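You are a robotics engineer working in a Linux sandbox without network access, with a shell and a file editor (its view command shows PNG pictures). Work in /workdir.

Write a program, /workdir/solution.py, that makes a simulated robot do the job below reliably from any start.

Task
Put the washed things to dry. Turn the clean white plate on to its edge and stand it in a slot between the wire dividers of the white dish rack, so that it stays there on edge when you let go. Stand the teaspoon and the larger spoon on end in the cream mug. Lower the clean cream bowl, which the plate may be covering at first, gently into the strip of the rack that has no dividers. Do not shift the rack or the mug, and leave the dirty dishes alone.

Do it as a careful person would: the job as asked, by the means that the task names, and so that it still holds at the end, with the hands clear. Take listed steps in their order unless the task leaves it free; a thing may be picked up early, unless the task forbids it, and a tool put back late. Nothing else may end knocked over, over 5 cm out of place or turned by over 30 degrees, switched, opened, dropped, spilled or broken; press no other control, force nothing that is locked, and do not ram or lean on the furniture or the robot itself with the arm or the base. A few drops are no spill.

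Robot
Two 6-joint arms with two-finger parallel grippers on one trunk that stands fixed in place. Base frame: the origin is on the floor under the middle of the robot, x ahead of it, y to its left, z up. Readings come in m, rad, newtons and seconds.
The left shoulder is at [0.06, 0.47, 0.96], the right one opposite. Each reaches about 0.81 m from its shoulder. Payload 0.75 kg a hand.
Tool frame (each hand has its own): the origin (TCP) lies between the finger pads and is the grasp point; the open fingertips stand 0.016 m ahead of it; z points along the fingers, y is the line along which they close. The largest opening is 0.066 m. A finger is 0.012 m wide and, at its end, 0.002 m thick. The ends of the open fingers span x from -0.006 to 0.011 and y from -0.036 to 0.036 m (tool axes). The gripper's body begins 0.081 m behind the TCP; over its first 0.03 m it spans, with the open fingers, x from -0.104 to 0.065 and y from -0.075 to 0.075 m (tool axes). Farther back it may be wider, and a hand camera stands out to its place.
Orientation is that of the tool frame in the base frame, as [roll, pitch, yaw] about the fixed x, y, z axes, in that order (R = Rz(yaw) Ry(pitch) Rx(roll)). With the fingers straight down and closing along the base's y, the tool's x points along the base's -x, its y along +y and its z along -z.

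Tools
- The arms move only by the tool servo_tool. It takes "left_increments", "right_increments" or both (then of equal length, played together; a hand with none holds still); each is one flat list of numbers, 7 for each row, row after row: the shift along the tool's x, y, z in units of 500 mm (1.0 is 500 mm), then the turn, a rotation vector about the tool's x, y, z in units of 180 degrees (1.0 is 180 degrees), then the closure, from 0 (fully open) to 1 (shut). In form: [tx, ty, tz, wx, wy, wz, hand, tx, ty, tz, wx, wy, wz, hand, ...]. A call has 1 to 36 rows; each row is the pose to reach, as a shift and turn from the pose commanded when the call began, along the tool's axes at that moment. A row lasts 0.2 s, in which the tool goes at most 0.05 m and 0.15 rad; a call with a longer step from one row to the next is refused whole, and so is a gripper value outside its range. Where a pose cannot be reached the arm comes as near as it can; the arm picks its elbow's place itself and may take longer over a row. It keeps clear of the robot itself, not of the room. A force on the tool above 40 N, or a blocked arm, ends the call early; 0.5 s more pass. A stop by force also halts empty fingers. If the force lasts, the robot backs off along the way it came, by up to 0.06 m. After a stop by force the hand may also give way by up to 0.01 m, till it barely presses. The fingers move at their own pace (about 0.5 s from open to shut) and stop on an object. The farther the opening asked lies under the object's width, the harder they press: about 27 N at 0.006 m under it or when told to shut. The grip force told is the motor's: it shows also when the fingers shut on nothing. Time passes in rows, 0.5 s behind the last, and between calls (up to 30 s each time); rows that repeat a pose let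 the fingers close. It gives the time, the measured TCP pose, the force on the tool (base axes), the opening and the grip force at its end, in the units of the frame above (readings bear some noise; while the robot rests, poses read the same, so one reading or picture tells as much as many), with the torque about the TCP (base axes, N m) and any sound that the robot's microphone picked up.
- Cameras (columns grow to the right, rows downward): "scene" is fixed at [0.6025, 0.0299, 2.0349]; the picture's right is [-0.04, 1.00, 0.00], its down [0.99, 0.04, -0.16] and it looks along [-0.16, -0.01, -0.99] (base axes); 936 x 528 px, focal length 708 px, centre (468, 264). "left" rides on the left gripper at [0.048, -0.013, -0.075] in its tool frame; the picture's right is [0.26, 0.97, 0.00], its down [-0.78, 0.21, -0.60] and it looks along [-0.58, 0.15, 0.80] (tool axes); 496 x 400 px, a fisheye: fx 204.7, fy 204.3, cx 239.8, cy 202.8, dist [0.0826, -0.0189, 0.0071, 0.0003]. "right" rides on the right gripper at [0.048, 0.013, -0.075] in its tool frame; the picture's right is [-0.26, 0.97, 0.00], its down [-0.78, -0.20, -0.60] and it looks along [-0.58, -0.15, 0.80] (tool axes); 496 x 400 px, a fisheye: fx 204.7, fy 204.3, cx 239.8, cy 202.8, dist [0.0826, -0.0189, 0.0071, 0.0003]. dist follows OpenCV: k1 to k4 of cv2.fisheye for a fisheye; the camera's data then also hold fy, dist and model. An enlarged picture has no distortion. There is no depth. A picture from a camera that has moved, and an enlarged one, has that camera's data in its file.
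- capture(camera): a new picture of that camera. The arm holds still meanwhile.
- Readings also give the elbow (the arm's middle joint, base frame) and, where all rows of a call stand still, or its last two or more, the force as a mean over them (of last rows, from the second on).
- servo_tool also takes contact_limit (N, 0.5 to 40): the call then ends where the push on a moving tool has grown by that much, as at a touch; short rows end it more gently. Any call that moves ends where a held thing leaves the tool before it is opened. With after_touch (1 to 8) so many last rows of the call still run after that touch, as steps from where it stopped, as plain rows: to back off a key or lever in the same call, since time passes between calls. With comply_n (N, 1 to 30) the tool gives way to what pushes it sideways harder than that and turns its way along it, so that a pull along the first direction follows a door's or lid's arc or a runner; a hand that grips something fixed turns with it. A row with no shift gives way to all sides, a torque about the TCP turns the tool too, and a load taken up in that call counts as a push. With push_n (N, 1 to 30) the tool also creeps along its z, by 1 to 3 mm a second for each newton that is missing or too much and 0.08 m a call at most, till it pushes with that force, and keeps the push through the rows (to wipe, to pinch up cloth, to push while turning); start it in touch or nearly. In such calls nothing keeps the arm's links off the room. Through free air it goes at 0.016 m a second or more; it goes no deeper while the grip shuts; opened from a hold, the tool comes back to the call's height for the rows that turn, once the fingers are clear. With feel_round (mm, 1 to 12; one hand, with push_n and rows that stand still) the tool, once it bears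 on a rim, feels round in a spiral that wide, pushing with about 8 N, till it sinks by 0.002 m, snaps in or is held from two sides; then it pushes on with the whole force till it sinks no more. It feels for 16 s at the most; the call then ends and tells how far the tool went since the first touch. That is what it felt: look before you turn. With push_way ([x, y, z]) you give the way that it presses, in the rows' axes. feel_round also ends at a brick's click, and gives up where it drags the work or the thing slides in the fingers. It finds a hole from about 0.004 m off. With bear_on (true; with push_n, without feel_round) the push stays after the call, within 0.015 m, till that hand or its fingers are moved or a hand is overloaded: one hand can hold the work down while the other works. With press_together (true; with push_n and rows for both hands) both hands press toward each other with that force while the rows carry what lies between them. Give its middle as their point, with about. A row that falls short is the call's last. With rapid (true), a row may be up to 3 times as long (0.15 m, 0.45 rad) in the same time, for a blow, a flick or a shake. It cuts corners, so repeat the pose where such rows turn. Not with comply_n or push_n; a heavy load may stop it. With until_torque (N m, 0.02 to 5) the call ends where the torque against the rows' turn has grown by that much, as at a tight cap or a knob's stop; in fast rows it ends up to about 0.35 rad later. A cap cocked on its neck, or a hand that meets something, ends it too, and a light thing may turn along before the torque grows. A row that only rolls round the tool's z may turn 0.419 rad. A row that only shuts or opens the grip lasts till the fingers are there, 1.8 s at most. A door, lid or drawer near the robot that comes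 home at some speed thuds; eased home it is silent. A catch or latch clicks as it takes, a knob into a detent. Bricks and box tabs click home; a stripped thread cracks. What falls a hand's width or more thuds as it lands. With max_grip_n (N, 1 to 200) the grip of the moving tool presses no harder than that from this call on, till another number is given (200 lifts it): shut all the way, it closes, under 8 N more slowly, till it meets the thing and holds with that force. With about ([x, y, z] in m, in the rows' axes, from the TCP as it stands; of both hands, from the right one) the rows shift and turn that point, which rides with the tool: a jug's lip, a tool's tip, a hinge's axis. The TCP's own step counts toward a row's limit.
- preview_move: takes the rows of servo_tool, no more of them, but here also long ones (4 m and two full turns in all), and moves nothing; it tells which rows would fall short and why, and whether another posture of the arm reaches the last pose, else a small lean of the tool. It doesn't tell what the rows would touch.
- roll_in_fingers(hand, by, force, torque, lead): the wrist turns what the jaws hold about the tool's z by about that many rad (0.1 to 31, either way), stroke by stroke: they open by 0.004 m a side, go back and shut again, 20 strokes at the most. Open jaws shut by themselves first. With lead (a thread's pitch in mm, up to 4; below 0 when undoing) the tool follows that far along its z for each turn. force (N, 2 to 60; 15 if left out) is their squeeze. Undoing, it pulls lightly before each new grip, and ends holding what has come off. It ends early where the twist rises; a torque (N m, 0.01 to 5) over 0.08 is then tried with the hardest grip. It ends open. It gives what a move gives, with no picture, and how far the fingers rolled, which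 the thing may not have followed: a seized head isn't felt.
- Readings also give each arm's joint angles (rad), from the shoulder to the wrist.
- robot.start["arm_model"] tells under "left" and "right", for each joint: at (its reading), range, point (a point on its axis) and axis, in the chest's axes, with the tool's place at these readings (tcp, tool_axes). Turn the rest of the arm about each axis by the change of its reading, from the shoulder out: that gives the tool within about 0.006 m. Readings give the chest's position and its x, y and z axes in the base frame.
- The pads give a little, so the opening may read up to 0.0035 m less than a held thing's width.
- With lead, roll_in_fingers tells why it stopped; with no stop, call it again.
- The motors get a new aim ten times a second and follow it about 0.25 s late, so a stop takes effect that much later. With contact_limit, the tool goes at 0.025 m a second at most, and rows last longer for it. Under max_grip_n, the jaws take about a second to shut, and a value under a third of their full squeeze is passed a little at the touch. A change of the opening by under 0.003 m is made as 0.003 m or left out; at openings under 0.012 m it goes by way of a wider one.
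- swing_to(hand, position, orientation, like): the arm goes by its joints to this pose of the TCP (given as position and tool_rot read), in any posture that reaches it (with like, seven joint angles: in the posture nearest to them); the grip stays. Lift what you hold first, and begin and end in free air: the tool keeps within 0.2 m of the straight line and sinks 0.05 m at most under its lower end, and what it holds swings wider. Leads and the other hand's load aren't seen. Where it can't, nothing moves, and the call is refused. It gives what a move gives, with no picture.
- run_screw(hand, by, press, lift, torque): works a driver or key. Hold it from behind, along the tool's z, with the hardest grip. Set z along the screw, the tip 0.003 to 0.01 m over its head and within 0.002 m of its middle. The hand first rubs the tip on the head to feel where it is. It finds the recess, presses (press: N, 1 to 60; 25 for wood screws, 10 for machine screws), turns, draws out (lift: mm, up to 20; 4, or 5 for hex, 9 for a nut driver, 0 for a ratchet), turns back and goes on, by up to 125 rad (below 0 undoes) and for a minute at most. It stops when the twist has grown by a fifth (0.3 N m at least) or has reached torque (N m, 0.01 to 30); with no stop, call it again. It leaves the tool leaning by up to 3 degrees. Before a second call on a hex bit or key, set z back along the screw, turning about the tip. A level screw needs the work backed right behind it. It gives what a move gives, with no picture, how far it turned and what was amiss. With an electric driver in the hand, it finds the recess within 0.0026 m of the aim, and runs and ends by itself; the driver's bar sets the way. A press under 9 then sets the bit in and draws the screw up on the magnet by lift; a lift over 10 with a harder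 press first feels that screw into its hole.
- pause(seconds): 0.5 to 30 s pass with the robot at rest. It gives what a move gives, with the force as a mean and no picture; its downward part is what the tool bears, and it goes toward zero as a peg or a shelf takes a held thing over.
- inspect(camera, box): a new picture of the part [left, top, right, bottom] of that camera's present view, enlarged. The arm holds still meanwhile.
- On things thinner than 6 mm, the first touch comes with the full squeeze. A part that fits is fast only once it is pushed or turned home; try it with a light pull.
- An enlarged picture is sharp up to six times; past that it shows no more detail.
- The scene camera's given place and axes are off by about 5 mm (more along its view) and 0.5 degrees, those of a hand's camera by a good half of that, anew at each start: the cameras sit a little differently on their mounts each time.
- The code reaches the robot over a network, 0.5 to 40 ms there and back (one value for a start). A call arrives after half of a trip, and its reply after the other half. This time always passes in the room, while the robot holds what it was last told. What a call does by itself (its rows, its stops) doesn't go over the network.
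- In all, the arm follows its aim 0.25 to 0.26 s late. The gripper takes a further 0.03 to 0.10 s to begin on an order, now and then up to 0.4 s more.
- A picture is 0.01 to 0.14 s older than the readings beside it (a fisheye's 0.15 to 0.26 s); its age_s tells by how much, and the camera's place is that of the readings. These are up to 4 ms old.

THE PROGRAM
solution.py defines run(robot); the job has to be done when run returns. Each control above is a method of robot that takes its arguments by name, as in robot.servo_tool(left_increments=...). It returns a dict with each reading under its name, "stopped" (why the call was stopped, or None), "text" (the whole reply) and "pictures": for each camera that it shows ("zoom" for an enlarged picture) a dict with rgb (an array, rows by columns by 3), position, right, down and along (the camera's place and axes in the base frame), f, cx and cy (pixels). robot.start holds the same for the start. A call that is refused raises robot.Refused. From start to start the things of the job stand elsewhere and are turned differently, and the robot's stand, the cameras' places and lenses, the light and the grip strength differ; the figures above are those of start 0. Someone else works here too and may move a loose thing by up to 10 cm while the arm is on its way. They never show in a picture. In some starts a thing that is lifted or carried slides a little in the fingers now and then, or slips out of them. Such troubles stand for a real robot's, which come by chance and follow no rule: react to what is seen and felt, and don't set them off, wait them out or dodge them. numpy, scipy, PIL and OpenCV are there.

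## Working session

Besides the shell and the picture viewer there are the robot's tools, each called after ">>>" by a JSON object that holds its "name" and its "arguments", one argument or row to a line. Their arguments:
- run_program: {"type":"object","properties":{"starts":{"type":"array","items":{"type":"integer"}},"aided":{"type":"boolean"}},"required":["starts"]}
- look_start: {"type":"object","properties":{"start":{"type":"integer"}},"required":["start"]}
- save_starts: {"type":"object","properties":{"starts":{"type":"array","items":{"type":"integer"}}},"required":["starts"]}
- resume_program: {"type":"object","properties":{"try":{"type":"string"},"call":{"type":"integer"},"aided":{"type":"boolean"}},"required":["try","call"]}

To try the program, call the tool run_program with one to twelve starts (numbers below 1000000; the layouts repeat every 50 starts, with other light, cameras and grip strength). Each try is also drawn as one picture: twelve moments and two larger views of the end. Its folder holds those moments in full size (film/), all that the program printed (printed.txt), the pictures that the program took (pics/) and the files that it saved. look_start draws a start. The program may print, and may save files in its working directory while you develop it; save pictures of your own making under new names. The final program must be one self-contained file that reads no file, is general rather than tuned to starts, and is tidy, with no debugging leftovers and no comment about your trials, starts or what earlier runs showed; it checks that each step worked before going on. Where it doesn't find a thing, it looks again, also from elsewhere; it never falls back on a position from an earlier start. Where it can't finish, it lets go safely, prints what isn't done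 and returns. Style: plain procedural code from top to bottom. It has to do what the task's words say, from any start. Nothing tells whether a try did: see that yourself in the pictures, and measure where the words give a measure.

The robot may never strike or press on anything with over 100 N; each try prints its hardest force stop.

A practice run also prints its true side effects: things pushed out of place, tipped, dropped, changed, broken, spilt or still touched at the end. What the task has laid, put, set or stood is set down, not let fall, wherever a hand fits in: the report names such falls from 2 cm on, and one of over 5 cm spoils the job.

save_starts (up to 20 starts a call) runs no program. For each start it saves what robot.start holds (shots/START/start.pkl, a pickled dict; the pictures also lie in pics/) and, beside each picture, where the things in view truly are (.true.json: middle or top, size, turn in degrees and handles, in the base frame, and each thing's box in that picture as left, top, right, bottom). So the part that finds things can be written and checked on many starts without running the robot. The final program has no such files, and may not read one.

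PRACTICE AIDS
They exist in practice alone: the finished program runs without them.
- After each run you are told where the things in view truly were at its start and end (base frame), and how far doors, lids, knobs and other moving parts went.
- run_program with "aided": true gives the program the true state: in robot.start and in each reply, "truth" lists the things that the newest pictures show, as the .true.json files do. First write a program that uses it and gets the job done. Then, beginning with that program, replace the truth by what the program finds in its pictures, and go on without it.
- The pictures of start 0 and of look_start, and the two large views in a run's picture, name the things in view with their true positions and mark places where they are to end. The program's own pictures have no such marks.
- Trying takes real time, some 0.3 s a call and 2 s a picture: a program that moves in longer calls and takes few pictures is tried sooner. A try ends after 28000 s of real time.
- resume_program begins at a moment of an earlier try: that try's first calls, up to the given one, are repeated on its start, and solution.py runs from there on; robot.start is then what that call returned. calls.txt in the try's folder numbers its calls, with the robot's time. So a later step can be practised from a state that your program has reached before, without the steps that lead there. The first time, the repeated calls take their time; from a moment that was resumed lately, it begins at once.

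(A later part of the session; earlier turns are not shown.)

```bash
cd /workdir && wc -l src/* && cat src/1_base.py src/0_shapes.py
```

```text
   90 src/0_shapes.py
  208 src/1_base.py
  151 src/2_plan.py
  140 src/2b_moves.py
  152 src/3_see.py
  234 src/4_find.py
  240 src/5_job.py
 1215 total
"""Puts the washed things to dry: plate on edge in the rack, spoons in the mug, bowl in the rack.

Things are found by fitting outlines to pictures. The rack's wires tell where a camera truly is,
which corrects the arm's readings. Grips, resting places and routes are searched for against a
model of the hand and of the things. Poses are 4 x 4 matrices, lengths metres, angles radians.
"""
from functools import cache, partial
from types import SimpleNamespace

import cv2
import numpy as np
from scipy.spatial.transform import Rotation

X, Y, Z = 0, 1, 2
DEG = np.pi / 180
COUNTER = 0.9
RANDOM = np.random.default_rng(0)


class Trouble(Exception):
    """A step did not work."""


# ---------------------------------------------------------------------------------- geometry

def shift(x=0.0, y=0.0, z=0.0):
    offset = np.stack(np.broadcast_arrays(x, y, z), -1)
    pose = np.tile(np.eye(4), offset.shape[:-1] + (1, 1))
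    pose[..., :3, 3] = offset
    return pose


def turn(axis, angle):
    i, j = (axis + 1) % 3, (axis + 2) % 3
    pose = np.tile(np.eye(4), np.shape(angle) + (1, 1))
    pose[..., i, i] = pose[..., j, j] = np.cos(angle)
    pose[..., j, i], pose[..., i, j] = np.sin(angle), -np.sin(angle)
    return pose


def nudge(pose, step):
    """The pose shifted by step[:3] and turned about its own origin by step[3:], in base axes."""
    spin = Rotation.from_rotvec(step[..., 3:]).as_matrix() @ pose[..., :3, :3]
    moved = shift(*(pose[..., :3, 3] + step[..., :3]).T)
    moved[..., :3, :3] = spin
    return moved


def difference(pose, other):
    """The step that nudges the other pose on to this one."""
    spin = Rotation.from_matrix(pose[:3, :3] @ other[:3, :3].T).as_rotvec()
    return np.r_[pose[:3, 3] - other[:3, 3], spin]


def carry(pose, points):
    return points @ pose[..., :3, :3].swapaxes(-1, -2) + pose[..., None, :3, 3]


def length(vectors):
    return np.linalg.norm(vectors, axis=-1)


def excess(value):
    return np.maximum(value, 0)


def search(cost, low, high, tries=600, rounds=40, size=40):
    """Differential evolution: the cheapest parameters between low and high, and their cost."""
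    pool = RANDOM.uniform(low, high, (tries, len(low)))
    pool[0] = (np.array(low) + high) / 2
    value = np.concatenate([cost(part.T) for part in np.array_split(pool, 1 + tries // 300)])
    keep = np.argsort(value)[:size]
    pool, value = pool[keep], value[keep]
    for _ in range(rounds):
        leaders = pool[RANDOM.choice(np.argsort(value)[:size // 5], size)]
        one, two = pool[RANDOM.integers(size, size=(2, size))]
        trial = pool + RANDOM.uniform(0.3, 0.9, (size, 1)) * (leaders - pool + one - two)
        trial = np.clip(trial, low, high)
        tried = cost(trial.T)
        better = tried < value
        pool[better], value[better] = trial[better], tried[better]
    return pool[value.argmin()], value.min()


# ---------------------------------------------------------------------------------- the arms

UPPER_ARM, ELBOW_OFFSET = np.hypot(0.06, 0.3), np.arctan2(0.06, 0.3)
FOREARM, HAND, WIDEST = 0.3, 0.1997, 0.066
LOWEST = np.array([-2.9, -1.6, 0.55, -2.9, 0.3, -2.9])
HIGHEST = np.array([2.9, 1.15, 3.0, 2.9, 2.08, 2.9])
# An arm's error is an offset for each joint and a shift of the shoulder.
NO_ERROR = np.zeros(9)
LIKELY_ERROR = np.r_[[0.5 * DEG] * 3, [2.2 * DEG] * 3, 0.01, 0.01, 0.004]

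# Balls (x, y, z, radius) that fill a finger, from its inner face, and the rest of the hand.
FINGER = np.array([(0, .0015, .0135, .0025), (.007, .0015, .0135, .0025), (.004, .004, .001, .007),
                   (.0045, .007, -.012, .01), (.004, .011, -.028, .014), (.004, .013, -.045, .018),
                   (.003, .014, -.065, .022)])
PALM = np.array([(x, y, -.093, .022) for x in (-.017, .014) for y in (-.056, -.028, 0, .028, .056)]
                + [(x, y, -.083, .01) for x in (-.026, 0, .023) for y in (-.068, .068)]
                + [(-.087, 0, -.117, .036), (-.05, 0, -.12, .03), (.052, -.013, -.08, .018),
                   (.052, .013, -.08, .018), (.045, 0, -.11, .025)]
                + [(0, 0, z, .04) for z in (-.13, -.165, -.2, -.235)])


def forward(arm, joints, error=NO_ERROR):
    """The forearm's frame at the elbow and the tool's pose for joint readings (..., 6)."""
    base, lift, bend, twist, pitch, roll = np.moveaxis(joints + error[:6], -1, 0)
    upper_arm = shift(*arm.shoulder + error[6:]) @ turn(Z, base) @ turn(Y, lift)
    elbow = upper_arm @ shift(0.06, 0, 0.3) @ turn(Y, bend)
    wrist = elbow @ shift(z=FOREARM) @ turn(Z, twist) @ turn(Y, pitch) @ turn(Z, roll)
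    return elbow, wrist @ shift(z=HAND)


def solve(arm, tool, error=NO_ERROR):
    """The joint readings for a tool pose. Out of reach, the elbow overshoots its limit."""
    wrist = tool[..., :3, 3] - HAND * tool[..., :3, 2]
    x, y, z = np.moveaxis(wrist - arm.shoulder - error[6:], -1, 0)
    span = (x * x + y * y + z * z - UPPER_ARM ** 2 - FOREARM ** 2) / (2 * UPPER_ARM * FOREARM)
    fold = np.arccos(np.clip(span, -1, 1))
    base, bend = np.arctan2(y, x), fold + ELBOW_OFFSET
    lift = np.arctan2(np.hypot(x, y), z) - ELBOW_OFFSET
    lift = lift - np.arctan2(FOREARM * np.sin(fold), UPPER_ARM + FOREARM * np.cos(fold))
    rest = turn(Y, -lift - bend) @ turn(Z, -base) @ tool
    twist = np.arctan2(rest[..., 1, 2], rest[..., 0, 2])
    pitch = np.arccos(np.clip(rest[..., 2, 2], -1, 1))
    roll = np.arctan2(rest[..., 2, 1], -rest[..., 2, 0])
    return np.stack([base, lift, bend - excess(span - 1), twist, pitch, roll], -1) - error[:6]


def hand_balls(opening):
    finger = FINGER + [0, opening / 2, 0, 0]
    return np.vstack([finger, finger * [1, -1, 1, 1], PALM])


def take_reading(arm, reply):
    arm.read = shift(*reply[arm.side + "_position"])
    arm.read[:3, :3] = Rotation.from_euler("xyz", reply[arm.side + "_tool_rot"]).as_matrix()
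    arm.width, arm.support = reply[arm.side + "_gripper_width"], reply[arm.side + "_wrist_force"][Z]


def true_pose(arm):
    return forward(arm, solve(arm, arm.read), arm.error)[1]


def learn_error(arm, hand):
    """Changes the arm's error in the likeliest way that explains a sighting of the hand."""
    joints, believed = solve(arm, arm.read), true_pose(arm)
    slope = np.array([difference(forward(arm, joints, arm.error + probe)[1], believed)
                      for probe in 0.01 * np.diag(LIKELY_ERROR)]).T / 0.01
    arm.error = arm.error + LIKELY_ERROR * (np.linalg.pinv(slope) @ difference(hand, believed))


def follow(arm, poses):
    """Commands these tool poses one after the other."""
    for first in range(0, len(poses), 18):
        part = poses[first:first + 18]
        rows = np.linalg.inv(arm.aim) @ part
        rows = np.c_[rows[:, :3, 3] / 0.5, Rotation.from_matrix(rows[:, :3, :3]).as_rotvec() / np.pi,
                     np.full(len(part), 1 - arm.opening / WIDEST)]
        try:
            reply = arm.robot.servo_tool(**{arm.side + "_increments": rows.ravel().tolist()})
        except arm.robot.Refused as refusal:
            raise Trouble(f"a move of the {arm.side} arm was refused: {refusal}") from refusal
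        take_reading(arm, reply)
        arm.aim = part[-1]
        if reply["stopped"] or "out of reach" in reply["text"]:
            arm.aim = arm.read
            raise Trouble(f"the {arm.side} arm {reply['stopped'] or 'fell short'}")


def joints_for(arm, pose):
    """The joint readings that bring the hand to a true pose, or as near to it as is safe."""
    return np.clip(solve(arm, pose, arm.error), LOWEST - 0.1, HIGHEST + 0.1)


def stepped(start, step, stride):
    count = int(max(length(step[:3]) / stride, length(step[3:]) / 0.08)) + 1
    return nudge(start, np.outer(np.arange(1, count + 1) / count, step))


def slide(arm, goal, stride=0.02):
    """Moves straight to a true pose. The soft arm trails its command, so it goes by the reading."""
    follow(arm, stepped(arm.aim, difference(forward(arm, joints_for(arm, goal))[1], arm.read), stride))


def creep(arm, way, stride, touch=0):
    """Feels its way through true poses, stride millimetres at a time, till they end or it is held up.

    Friction alone can stall the arm for some steps, so only on the last millimetres, where a touch
    is expected, does it stop at the first sign of one. Once held up, it stops pressing.
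    """
    legs = zip([true_pose(arm), *way], way)
    path = np.vstack([stepped(start, difference(end, start), 0.001) for start, end in legs])
    done = stalls = 0
    while done < len(path) - 2:
        support = arm.support
        slide(arm, path[min(done + stride, len(path) - 1)])
        nearest = length(path[:, :3, 3] - true_pose(arm)[:3, 3]).argmin()
        done, stalls = max(done, nearest), stalls + 1 if nearest < done + stride / 3 else 0
        touches = len(path) - done < touch and (stalls > 1 or arm.support > support + 8)
        if touches or stalls > 6 or arm.support > 20:
            return follow(arm, stepped(arm.aim, difference(arm.read, arm.aim), 0.02))


def set_grip(arm, opening):
    arm.opening = opening
    follow(arm, np.array([arm.aim] * 3))


# ---------------------------------------------------------------------------------- the things
# Frames: the rack's and the mug's lie on the counter under their middles, x toward the dividers or
# the handle. The plate's and the bowl's lie in the middle of the rim, z out of the hollow. A
# spoon's lies on the counter under its middle, x toward its bowl.

def strokes(corners, spacing):
    """A line through corners, cut into short strokes (count, 2, 3)."""
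    corners = np.array(corners, float)
    run = np.r_[0, length(np.diff(corners, axis=0)).cumsum()]
    cuts = np.linspace(0, run[-1], int(run[-1] / spacing) + 2)
    points = np.stack([np.interp(cuts, run, column) for column in corners.T], -1)
    return np.stack([points[:-1], points[1:]], 1)


def ring(radius, z, count):
    angle = np.linspace(0, 2 * np.pi, count + 1)
    points = np.c_[radius * np.cos(angle), radius * np.sin(angle), np.full(count + 1, z)]
    return np.stack([points[:-1], points[1:]], 1)


def rack_wires():
    wires = []
    for a, b, z in ((.157, .207, .122), (.1553, .2052, .073), (.1518, .2017, .022)):
        for side in (-1, 1):
            wires += [strokes([(side * a, -.18, z), (side * a, .18, z)], .03),
                      strokes([(-.13, side * b, z), (.13, side * b, z)], .02)]
    wires += [strokes([(a, -.19, .0184), (a, .19, .0184)], .05) for a in (-.088, -.003, .099)]
    for b in np.r_[-.175, -.145, DIVIDERS]:
        wires.append(strokes([(-.135, b, .0214), (.135, b, .0214)], .05))
        wires += [strokes([(side * .1506, b, .035), (side * .1566, b, .115)], .05) for side in (-1, 1)]
    for b in DIVIDERS:
        wires.append(strokes([(.015, b - .0045, .096), (.081, b - .0045, .096)], .025))
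        wires += [strokes([(a, b - .0003, .03), (a, b - .0027, .075)], .05) for a in (-.003, .099)]
    return np.vstack(wires)


def spoon_outline(scale):
    """The edges of a spoon's handle and of its bowl."""
    along, height, half_width = SPOON_SHAPE.T * scale
    sides = [np.c_[along, side * half_width, height] for side in (1, -1)]
    neck = half_width[1:].argmin() + 1
    handle = np.vstack([sides[0][neck::-1], sides[1][:neck + 1]])
    bowl = np.vstack([sides[0][neck + 1:], sides[1][:neck:-1]])
    return [strokes(handle, 0.005 * scale), strokes(bowl, 0.004 * scale)]


def spoon_probes(scale):
    """Points left of, on and right of a spoon's handle, and inside, near and round its bowl's rim."""
    along, height, half_width = SPOON_SHAPE.T * scale
    places = np.linspace(along[1], along[6], 24)
    handle = [np.c_[places, share * np.interp(places, along, half_width) + gap, np.interp(places, along, height)]
              for share, gap in ((-1, -0.005), (-0.5, 0), (0.5, 0), (1, 0.005))]
    bowl = [ring(1, 1, 24)[:, 0] * (scale * np.array([0.029 * share, 0.019 * share, 0.012]) + [gap, gap, 0])
            + [0.065 * scale, 0, 0] for share, gap in ((0.45, 0), (0.85, 0), (1, 0.004))]
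    return np.array(handle + bowl)


DIVIDERS, DIVIDER_LEAN = -0.095 + 0.03 * np.arange(10), 3.2 * DEG
RACK_FEET = np.array([(a, b, 0) for a in (-0.125, 0.125) for b in (-0.175, 0.175)])
# Place along the large spoon, height over the counter and half width.
SPOON_SHAPE = np.array([(-94.5, 2, 2.5), (-90.5, 2, 5), (-80, 2.5, 5.4), (-55, 4, 5.4), (-30, 8, 4.4),
                        (0, 13, 3.1), (27, 16, 2.3), (35, 14, 3.5), (40, 14, 11), (50, 13, 17.3),
                        (60, 12.5, 19.3), (70, 12, 18.7), (80, 11.5, 15.8), (90, 11, 9.3),
                        (94.5, 11, 3.5)]) / 1000
SPOON_SCALE = {"teaspoon": 0.74, "spoon": 1.0}
OUTLINES = {"rack": [rack_wires()],
            "plate": [ring(0.0995, -0.001, 90)],
            "bowl": [ring(0.0748, -0.002, 72)],
            "mug": [np.vstack([ring(0.0394, 0.094, 40), ring(0.0356, 0.094, 40)])],
            "teaspoon": spoon_outline(SPOON_SCALE["teaspoon"]),
            "spoon": spoon_outline(SPOON_SCALE["spoon"])}
MUG_HANDLE = np.vstack([strokes([(.045, y, .083), (.055, y, .082), (.066, y, .072), (.071, y, .055),
                                 (.066, y, .04)], 0.003) for y in (-0.007, 0.007)])
PROBES = {name: spoon_probes(scale) for name, scale in SPOON_SCALE.items()}


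def filling(*rings):
    """Balls (x, y, z, radius) that stand for a round thing, from rings (radius, z, count, thickness)."""
    return np.vstack([np.c_[ring(r, z, count)[:, 0], np.full(count, size)] for r, z, count, size in rings])


BALLS = {"plate": filling((.096, -.003, 24, .004), (.06, -.015, 8, .005)),
         "bowl": filling((.071, -.004, 20, .004), (.058, -.03, 12, .007), (.03, -.06, 6, .006)),
         "mug": filling((.036, .002, 12, .004), (.036, .092, 12, .004)),
         "rack": np.array([(a, b, z, .003) for a in np.linspace(-.16, .16, 5) for b in np.linspace(-.21, .21, 5)
                           for z in (.015, .125)]),
         **{name: scale * np.insert(SPOON_SHAPE[[0, 3, 5, 7, 10, 13]], 1, 0, axis=1)
            for name, scale in SPOON_SCALE.items()}}
```

```bash
cd /workdir && cat src/2_plan.py src/2b_moves.py
```

```text
# ---------------------------------------------------------------------------------- planning

def solid(one, two):
    """Distance to the body that lies inside two surfaces which meet at right angles."""
    return np.hypot(excess(one), excess(two)) + np.minimum(np.maximum(one, two), 0)


def distance_to(name, x, y, z):
    """Distance from points, given in a thing's own frame, to that thing."""
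    if name == "rack":
        outline = solid(abs(x) - 0.135, abs(y) - 0.185) - 0.02
        dividers = solid(solid(abs(x - 0.048) - 0.053, abs(y - 0.04) - 0.137), z - 0.099)
        return np.minimum(solid(abs(outline) - 0.005, z - 0.125), dividers)
    if name == "mug":
        handle = solid(solid(abs(x - 0.058) - 0.02, abs(y) - 0.007), z - 0.088)
        return np.minimum(solid(abs(np.hypot(x, y) - 0.037) - 0.002, z - 0.095), handle)
    if name == "plate":
        return solid(np.hypot(x, y) - 0.1, abs(z + 0.01) - 0.01)
    if name == "bowl":
        return solid(np.hypot(x, y) - 0.075 - 0.3 * np.minimum(z, 0), abs(z + 0.034) - 0.034)
    along, height, half_width = SPOON_SHAPE.T * SPOON_SCALE[name]
    flat = solid(abs(x) - along[-1], abs(y) - np.interp(x, along, half_width))
    return solid(flat, abs(z - np.interp(x, along, height)) - 0.002)


def clearance(world, arm, points, skip):
    """Distance from points to the nearest thing, the other arm or the unexamined surroundings."""
    x, y, z = np.moveaxis(points, -1, 0)
    gap = solid(0.55 - x, COUNTER + 0.6 - z)
    if "room" not in skip:
        gap = np.minimum(gap, solid(np.minimum(world.left_limit - y, world.middle[X] + 0.3 - x), z - COUNTER - 0.28))
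    if "counter" not in skip:
        gap = np.minimum(gap, z - COUNTER)
    for name, pose in world.things.items():
        if name not in skip and name != arm.holds:
            local = carry(np.linalg.inv(pose), points)
            gap = np.minimum(gap, distance_to(name, *np.moveaxis(local, -1, 0)))
    for other in world.arms:
        column = np.hypot(x - other.shoulder[X], y - other.shoulder[Y]) - 0.05
        gap = np.minimum(gap, solid(column, z - other.shoulder[Z] - 0.03))
        if other is not arm:
            elbow = forward(other, solve(other, other.read))[0]
            for centre, radius in ((other.read @ shift(z=-0.11), 0.14), (elbow @ shift(z=0.22), 0.1),
                                   (elbow @ shift(z=0.05), 0.1)):
                gap = np.minimum(gap, length(points - centre[:3, 3]) - radius)
    return gap


def crowding(world, arm, tool, balls, margin, skip=()):
    """How far balls that ride on the tool come inside the margin round things. Near misses count more."""
    gap = (clearance(world, arm, carry(tool, balls[:, :3]), skip) - balls[:, 3]).min(-1)
    return excess(margin - gap) + 3 * excess(margin / 3 - gap)


def strain(world, arm, joints):
    """How far joint angles pass their limits or bring the forearm near things, in about metres."""
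    forearm = np.array([(0, 0, z, 0.045) for z in (0.1, 0.17, 0.24)])
    beyond = (excess(LOWEST - joints) + excess(joints - HIGHEST)).sum(-1)
    lift, bend = joints[..., 1], joints[..., 2]
    ahead = UPPER_ARM * np.sin(lift + ELBOW_OFFSET) + FOREARM * np.sin(lift + bend)
    overhead = 2 * excess(0.12 - ahead)  # With the wrist over the shoulder, the arm can turn inside out.
    return 0.15 * beyond + overhead + crowding(world, arm, forward(arm, joints, arm.error)[0], forearm, 0.02)


def posture_cost(world, arm, poses):
    """The cost of going straight through tool poses (steps, candidates, 4, 4)."""
    joints = solve(arm, np.array(poses), arm.error)
    jumps = excess(abs(np.diff(joints, axis=0)) - 0.7).sum((0, -1))
    effort = abs(joints[0] - solve(arm, arm.aim)).sum(-1)
    stretch = excess(1 - joints[..., 2]).max(0)  # A straight elbow turns friction into false force.
    return strain(world, arm, joints).max(0) + 0.02 * jumps + 0.0002 * effort + 0.08 * stretch ** 2


def outer_balls(arm):
    """The balls of the hand as it is, and of what it holds."""
    balls = hand_balls(max(arm.opening, arm.width))
    if not arm.holds:
        return balls
    load = BALLS[arm.holds]
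    return np.vstack([balls, np.c_[carry(arm.grip, load[:, :3]), load[:, 3]]])


def plan_route(world, arm, goal):
    """Joint angles along a route to a true pose. It comes near to things only toward its ends."""
    ends = np.array([solve(arm, arm.aim), joints_for(arm, goal)])
    balls, marks = outer_balls(arm), np.linspace(0, 1, 36)

    def route(bends, shares):
        waves = np.sin(shares[:, None] * np.pi * [1, 2])
        return ends[0] + shares[:, None] * (ends[1] - ends[0]) + waves @ bends.T.reshape(-1, 2, 6)

    def hazards(bends, margin):
        joints = route(bends, marks)
        tool = forward(arm, joints, arm.error)[1]
        near = crowding(world, arm, tool, balls, margin)
        return near + strain(world, arm, joints) + 2 * load_strain(arm.holds, arm.grip, tool)

    def cost(bends):
        return (hazards(bends, 0.045) ** 2).mean(-1) ** 0.5 + 0.002 * length(bends.T)

    def is_clear(bends, margin, stretch):
        found = hazards(bends, margin)[0]
        return np.all(found < np.maximum(found[0] * (marks < stretch), found[-1] * (marks > 1 - stretch)) + 0.005)

    best = np.zeros(12)
    for reach, rounds in ((0.4, 50), (0.8, 100), (1.2, 150)):
        if is_clear(best, 0.03, 0.3):
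            break
        limit = reach * np.r_[np.ones(6), np.full(6, 0.5)]
        best = min(best, search(cost, -limit, limit, 600, rounds)[0], key=cost)
    if not is_clear(best, 0.008, 0.8):
        raise Trouble(f"the {arm.side} arm found no clear route")
    return route(best, np.linspace(0, 1, 400))[0]


def travel(world, arm, goal):
    """Goes through free air to a true pose, more slowly with a load."""
    joints = plan_route(world, arm, goal)
    poses = forward(arm, joints)[1]
    rows = np.maximum(length(np.diff(poses[:, :3, 3], axis=0)) / 0.04,
                      abs(np.diff(joints, axis=0)).sum(-1) / 0.14).cumsum() / (0.7 if arm.holds else 1)
    marks = np.linspace(0, rows[-1], int(rows[-1]) + 2)[1:]
    follow(arm, poses[np.r_[np.searchsorted(rows, marks[:-1]) + 1, -1, -1]])


def load_strain(name, grip, tool):
    """A plate twists between the pads unless it hangs under them; a bowl is kept upright."""
    if name == "plate":
        lever = tool[..., Z, X] * grip[..., Z, 3] - tool[..., Z, Z] * grip[..., X, 3]
        return excess(abs(lever) - 0.028)
    if name == "bowl":
        return 0.2 * excess(np.cos(20 * DEG) - (tool @ grip)[..., Z, Z])
    return np.zeros(tool.shape[:-2])


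def look_over(world, arm, target, distance=0.36, slant=(0.0, 0.0)):
    """Brings the hand's camera over a point, as near to the given slant as the arm can reach."""
    def pose(ahead, aside, back):
        facing = turn(X, aside) @ turn(Y, np.pi - ahead)
        return shift(*target) @ facing @ shift(-arm.mount[X, 3], 0, -arm.mount[Z, 3] - back)

    def cost(choice):
        ahead, aside, back = choice
        tool = pose(*choice)
        wish = np.hypot(ahead - slant[0], aside - slant[1]) + 4 * abs(back - distance)
        near = crowding(world, arm, tool, outer_balls(arm), 0.05)
        return posture_cost(world, arm, [tool]) + near + 0.005 * wish

    travel(world, arm, pose(*search(cost, [-0.3, -1.25, 0.2], [1.1, 1.25, 0.75], 600, 30)[0]))


# The ranges from which a grip (place, tilt, lean, give, side) and a resting place (place, spin, roll,
# drop, side) are chosen. The sign of side chooses between two ways round. The plate is always taken
# so that the hand's camera sees its face.
ROUND, NONE, EITHER = (-4, 4), (0, 0), (-1, 1)
GRIP_RANGE = {"plate": [ROUND, (19.4 * DEG, 19.4 * DEG), (-10 * DEG, 10 * DEG), (0, 28 * DEG), NONE],
              "bowl": [ROUND, (13 * DEG, 17 * DEG), (-30 * DEG, 30 * DEG), NONE, EITHER],
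              "teaspoon": [(-0.04, 0.012), (-30 * DEG, 30 * DEG), (-35 * DEG, 45 * DEG), (-0.4, 0.4), EITHER],
              "spoon": [(-0.05, 0.018), (-30 * DEG, 30 * DEG), (-25 * DEG, 45 * DEG), (-0.3, 0.3), EITHER]}
REST_RANGE = {"plate": [(-0.49, 8.49), ROUND, (0, 12 * DEG), NONE, EITHER],
              "bowl": [(-0.49, 7.49), ROUND, NONE, NONE, NONE],
              "teaspoon": [(10 * DEG, 34 * DEG), ROUND, (-50 * DEG, 50 * DEG), (0, 0.03), NONE],
              "spoon": [(10 * DEG, 24 * DEG), ROUND, (-50 * DEG, 50 * DEG), (0, 0.03), NONE]}
# Along the strip, the bowl has most room before the first divider, and else midway between two.
BOWL_SPOTS = np.r_[-0.12, DIVIDERS[:7] + 0.012]
EASY_SPOON_GRIP = (-0.033, 0, 8 * DEG, 0, -1)
OPENING = {"plate": 0.036, "bowl": 0.036, "teaspoon": 0.022, "spoon": 0.027}


def grip_on(name, choice, shut=True):
    """The tool's pose in a thing's frame. As the fingers shut, the thing may give by an angle."""
    place, tilt, lean, give, side = choice
    give = 0 if shut else give
    facing = turn(Z, np.where(side < 0, 0, np.pi))
    if name in SPOON_SCALE:
        dip = 0.016 * np.cos(lean) + 0.006 * abs(np.sin(lean)) + 0.01 * abs(np.sin(tilt))
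        return shift(place) @ turn(Z, give) @ turn(X, tilt) @ shift(z=dip) @ turn(Y, np.pi - lean) @ facing
    if name == "plate":
        rim = shift(-0.091, 0, -0.006) @ turn(Y, np.pi / 2 + tilt + give)
    else:
        rim = shift(-0.0715, 0, -0.007) @ turn(Y, np.pi - tilt)
    return turn(Z, place) @ rim @ turn(X, lean) @ turn(Z, np.pi / 2) @ facing


def way_to_grip(name, pose, choice):
    """Tool poses before the thing, nearly on it, on it, a little over it and well over it."""
    tool = pose @ grip_on(name, choice, shut=False)
    before = tool @ shift(z=-0.07 if name == "plate" else -0.1)
    return np.array([before, tool @ shift(z=-0.03), tool, shift(z=0.04) @ tool, shift(z=0.085) @ tool])


def on_end(name, lean, roll):
    """A spoon's pose as it stands on the tip of its bowl and leans toward x."""
    tip, height, _ = SPOON_SHAPE[-1] * SPOON_SCALE[name]
    return turn(Y, lean + np.pi / 2) @ turn(X, roll + np.pi) @ shift(-tip, 0, -height)


def way_to_rest(world, name, choice):
    """The thing's poses over its resting place, on the way in and at rest."""
    place, spin, roll, drop, side = choice
    if name == "plate":  # The rim enters in the middle of the slot, then makes room for the foot.
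        slot = world.things["rack"] @ shift(0.044, DIVIDERS[0] + 0.015 + 0.03 * np.round(place), 0.024)
        slot = slot @ turn(X, DIVIDER_LEAN) @ turn(Z, np.where(side < 0, 0, np.pi))
        standing = shift(z=0.1) @ turn(X, -np.pi / 2) @ turn(Z, spin)
        return np.array([slot @ shift(0, aside, up) @ turn(X, -share * roll) @ standing
                         for aside, up, share in ((0, 0.088, 1), (0.001, 0.062, 0.8), (0.008, 0.025, 0), (0.009, 0, 0))])
    if name == "bowl":  # Tipped a little, its rim is under the rack's top wire before it fills the strip.
        spot = world.things["rack"] @ shift(0, BOWL_SPOTS[np.round(place).astype(int)], 0.092)
        return np.array([spot @ shift(across, 0, up) @ turn(Y, -tip * DEG) @ turn(Z, spin) for across, up, tip in
                         ((-0.074, 0.115, 12), (-0.075, 0.044, 12), (-0.0815, 0.031, 8), (-0.0805, 0.016, 0), (-0.08, 0, 0))])
    mug = shift(*world.things["mug"][:3, 3]) @ turn(Z, spin)
    return np.array([mug @ shift(ahead * np.tan(place), 0, up) @ on_end(name, place, roll)
                     for ahead, up in ((-0.015, 0.125), (-0.02, 0.07), (drop - 0.035, drop + 0.012))])


def grip_cost(world, arm, name, pose, choice):
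    place, tilt, lean, give, _ = choice
    way = way_to_grip(name, pose, choice)
    balls = hand_balls(OPENING[name])
    tips = balls[:, Z] > -0.02
    near = np.maximum(crowding(world, arm, way, balls[tips], 0.012, (name, "counter")),
                      crowding(world, arm, way, balls[~tips], 0.022, (name,)))
    cost = near.max(0) + 0.2 * near.mean(0) + posture_cost(world, arm, way) + 0.004 * lean ** 2 + 0.02 * abs(give)
    if name in SPOON_SCALE:  # Tilted fingertips meet over the counter, and may miss a low handle.
        height = np.interp(place, *SPOON_SHAPE.T[:2] * SPOON_SCALE[name])
        cost += 0.01 * tilt ** 2 + 2 * excess(0.0045 + 0.012 * abs(np.sin(tilt)) - height)
        held = way[2] @ np.linalg.inv(grip_on(name, choice))
        cost += crowding(world, arm, held, BALLS[name], 0, (name, "counter"))
    return cost


def rest_cost(world, arm, name, grip, choice):
    """The grip is the thing's pose in the tool's frame."""
    place, _, roll, drop, _ = choice
    way = way_to_rest(world, name, choice)
    tools = way @ np.linalg.inv(grip)
    tools = np.concatenate([shift(z=0.03) @ tools[:1], tools, tools[-1:] @ shift(z=-0.07)])
    near = crowding(world, arm, tools, hand_balls(OPENING[name]), 0.018, (name,))
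    load = crowding(world, arm, way, BALLS[name], 0.03, (name, "rack", "mug", "counter", *SPOON_SCALE))
    cost = near.max(0) + 0.2 * near.mean(0) + load.max(0) + load_strain(name, grip, tools).max(0)
    if name == "plate":  # The bowl will need a spot within reach, well away from the plate.
        spots = carry(world.things["rack"], shift(-0.079, BOWL_SPOTS)[:, :3, 3])
        aside = abs(carry(np.linalg.inv(way[-1]), spots)[..., Z])
        cost += 0.3 * (excess(length(spots - arm.shoulder) - 0.58) + excess(0.15 - aside)).min(-1)
        cost += 0.01 * roll + 0.003 * (abs(place - 4) > 3.5)
    if name == "bowl":
        cost += 0.004 * (place > 0.5)
    return cost + 0.15 * drop + excess(drop - 0.01) + posture_cost(world, arm, tools)


def spot_cost(world, spot):
    """A spoon is laid only on bare counter, no farther out than the rack and the mug stand."""
    patch = carry(spot, np.array([(x, y, 0) for x in np.linspace(-0.09, 0.09, 7) for y in (-0.02, 0.02)]))
    bare = np.median([sample(view.roomy, pixels_of(view, patch.reshape(-1, 14, 3))) for view in world.survey], 0)
    beyond = excess(world.middle[X] - 0.13 - patch[..., X]) + excess(patch[..., X] - world.things["mug"][X, 3] - 0.03)
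    return 0.2 * excess(0.5 - bare).max(-1).reshape(spot.shape[:-2]) + beyond.max(-1)


def choose(cost, *ranges):
    """The best of a few searches, and its cost."""
    low, high = np.vstack(ranges).T
    return min((search(cost, low, high, 1500, 60) for _ in range(4)), key=lambda found: found[1])


def plan_grip(world, arm, name, may_detour):
    """A grip from which a thing can be put in its place. A spoon that lies too cramped for that
    gets some other grip, and a roomier spot to be laid on first."""
    pose = world.things[name]

    def direct_cost(choice):
        grip = np.linalg.inv(grip_on(name, choice[:5]))
        return grip_cost(world, arm, name, pose, choice[:5]) + rest_cost(world, arm, name, grip, choice[5:])

    def spot_for(choice):
        return shift(choice[5], choice[6]) @ pose @ turn(Z, choice[7])

    def detour_cost(choice):
        spot = spot_for(choice)
        grips = ((pose, choice[:5]), (spot, choice[:5]), (spot, EASY_SPOON_GRIP))
        return 0.003 + spot_cost(world, spot) + sum(grip_cost(world, arm, name, *grip) for grip in grips)

    (choice, cost), spot = choose(direct_cost, GRIP_RANGE[name], REST_RANGE[name]), None
    if may_detour and name in SPOON_SCALE and cost > 0.007:
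        detour, price = choose(detour_cost, GRIP_RANGE[name], [(-0.2, 0.2), (-0.25, 0.25), (-2, 2)])
        if price < cost:
            choice, cost, spot = detour, price, spot_for(detour)
    if cost > 0.1:
        raise Trouble(f"there is no room to take the {name}")
    return choice[:5], spot
```

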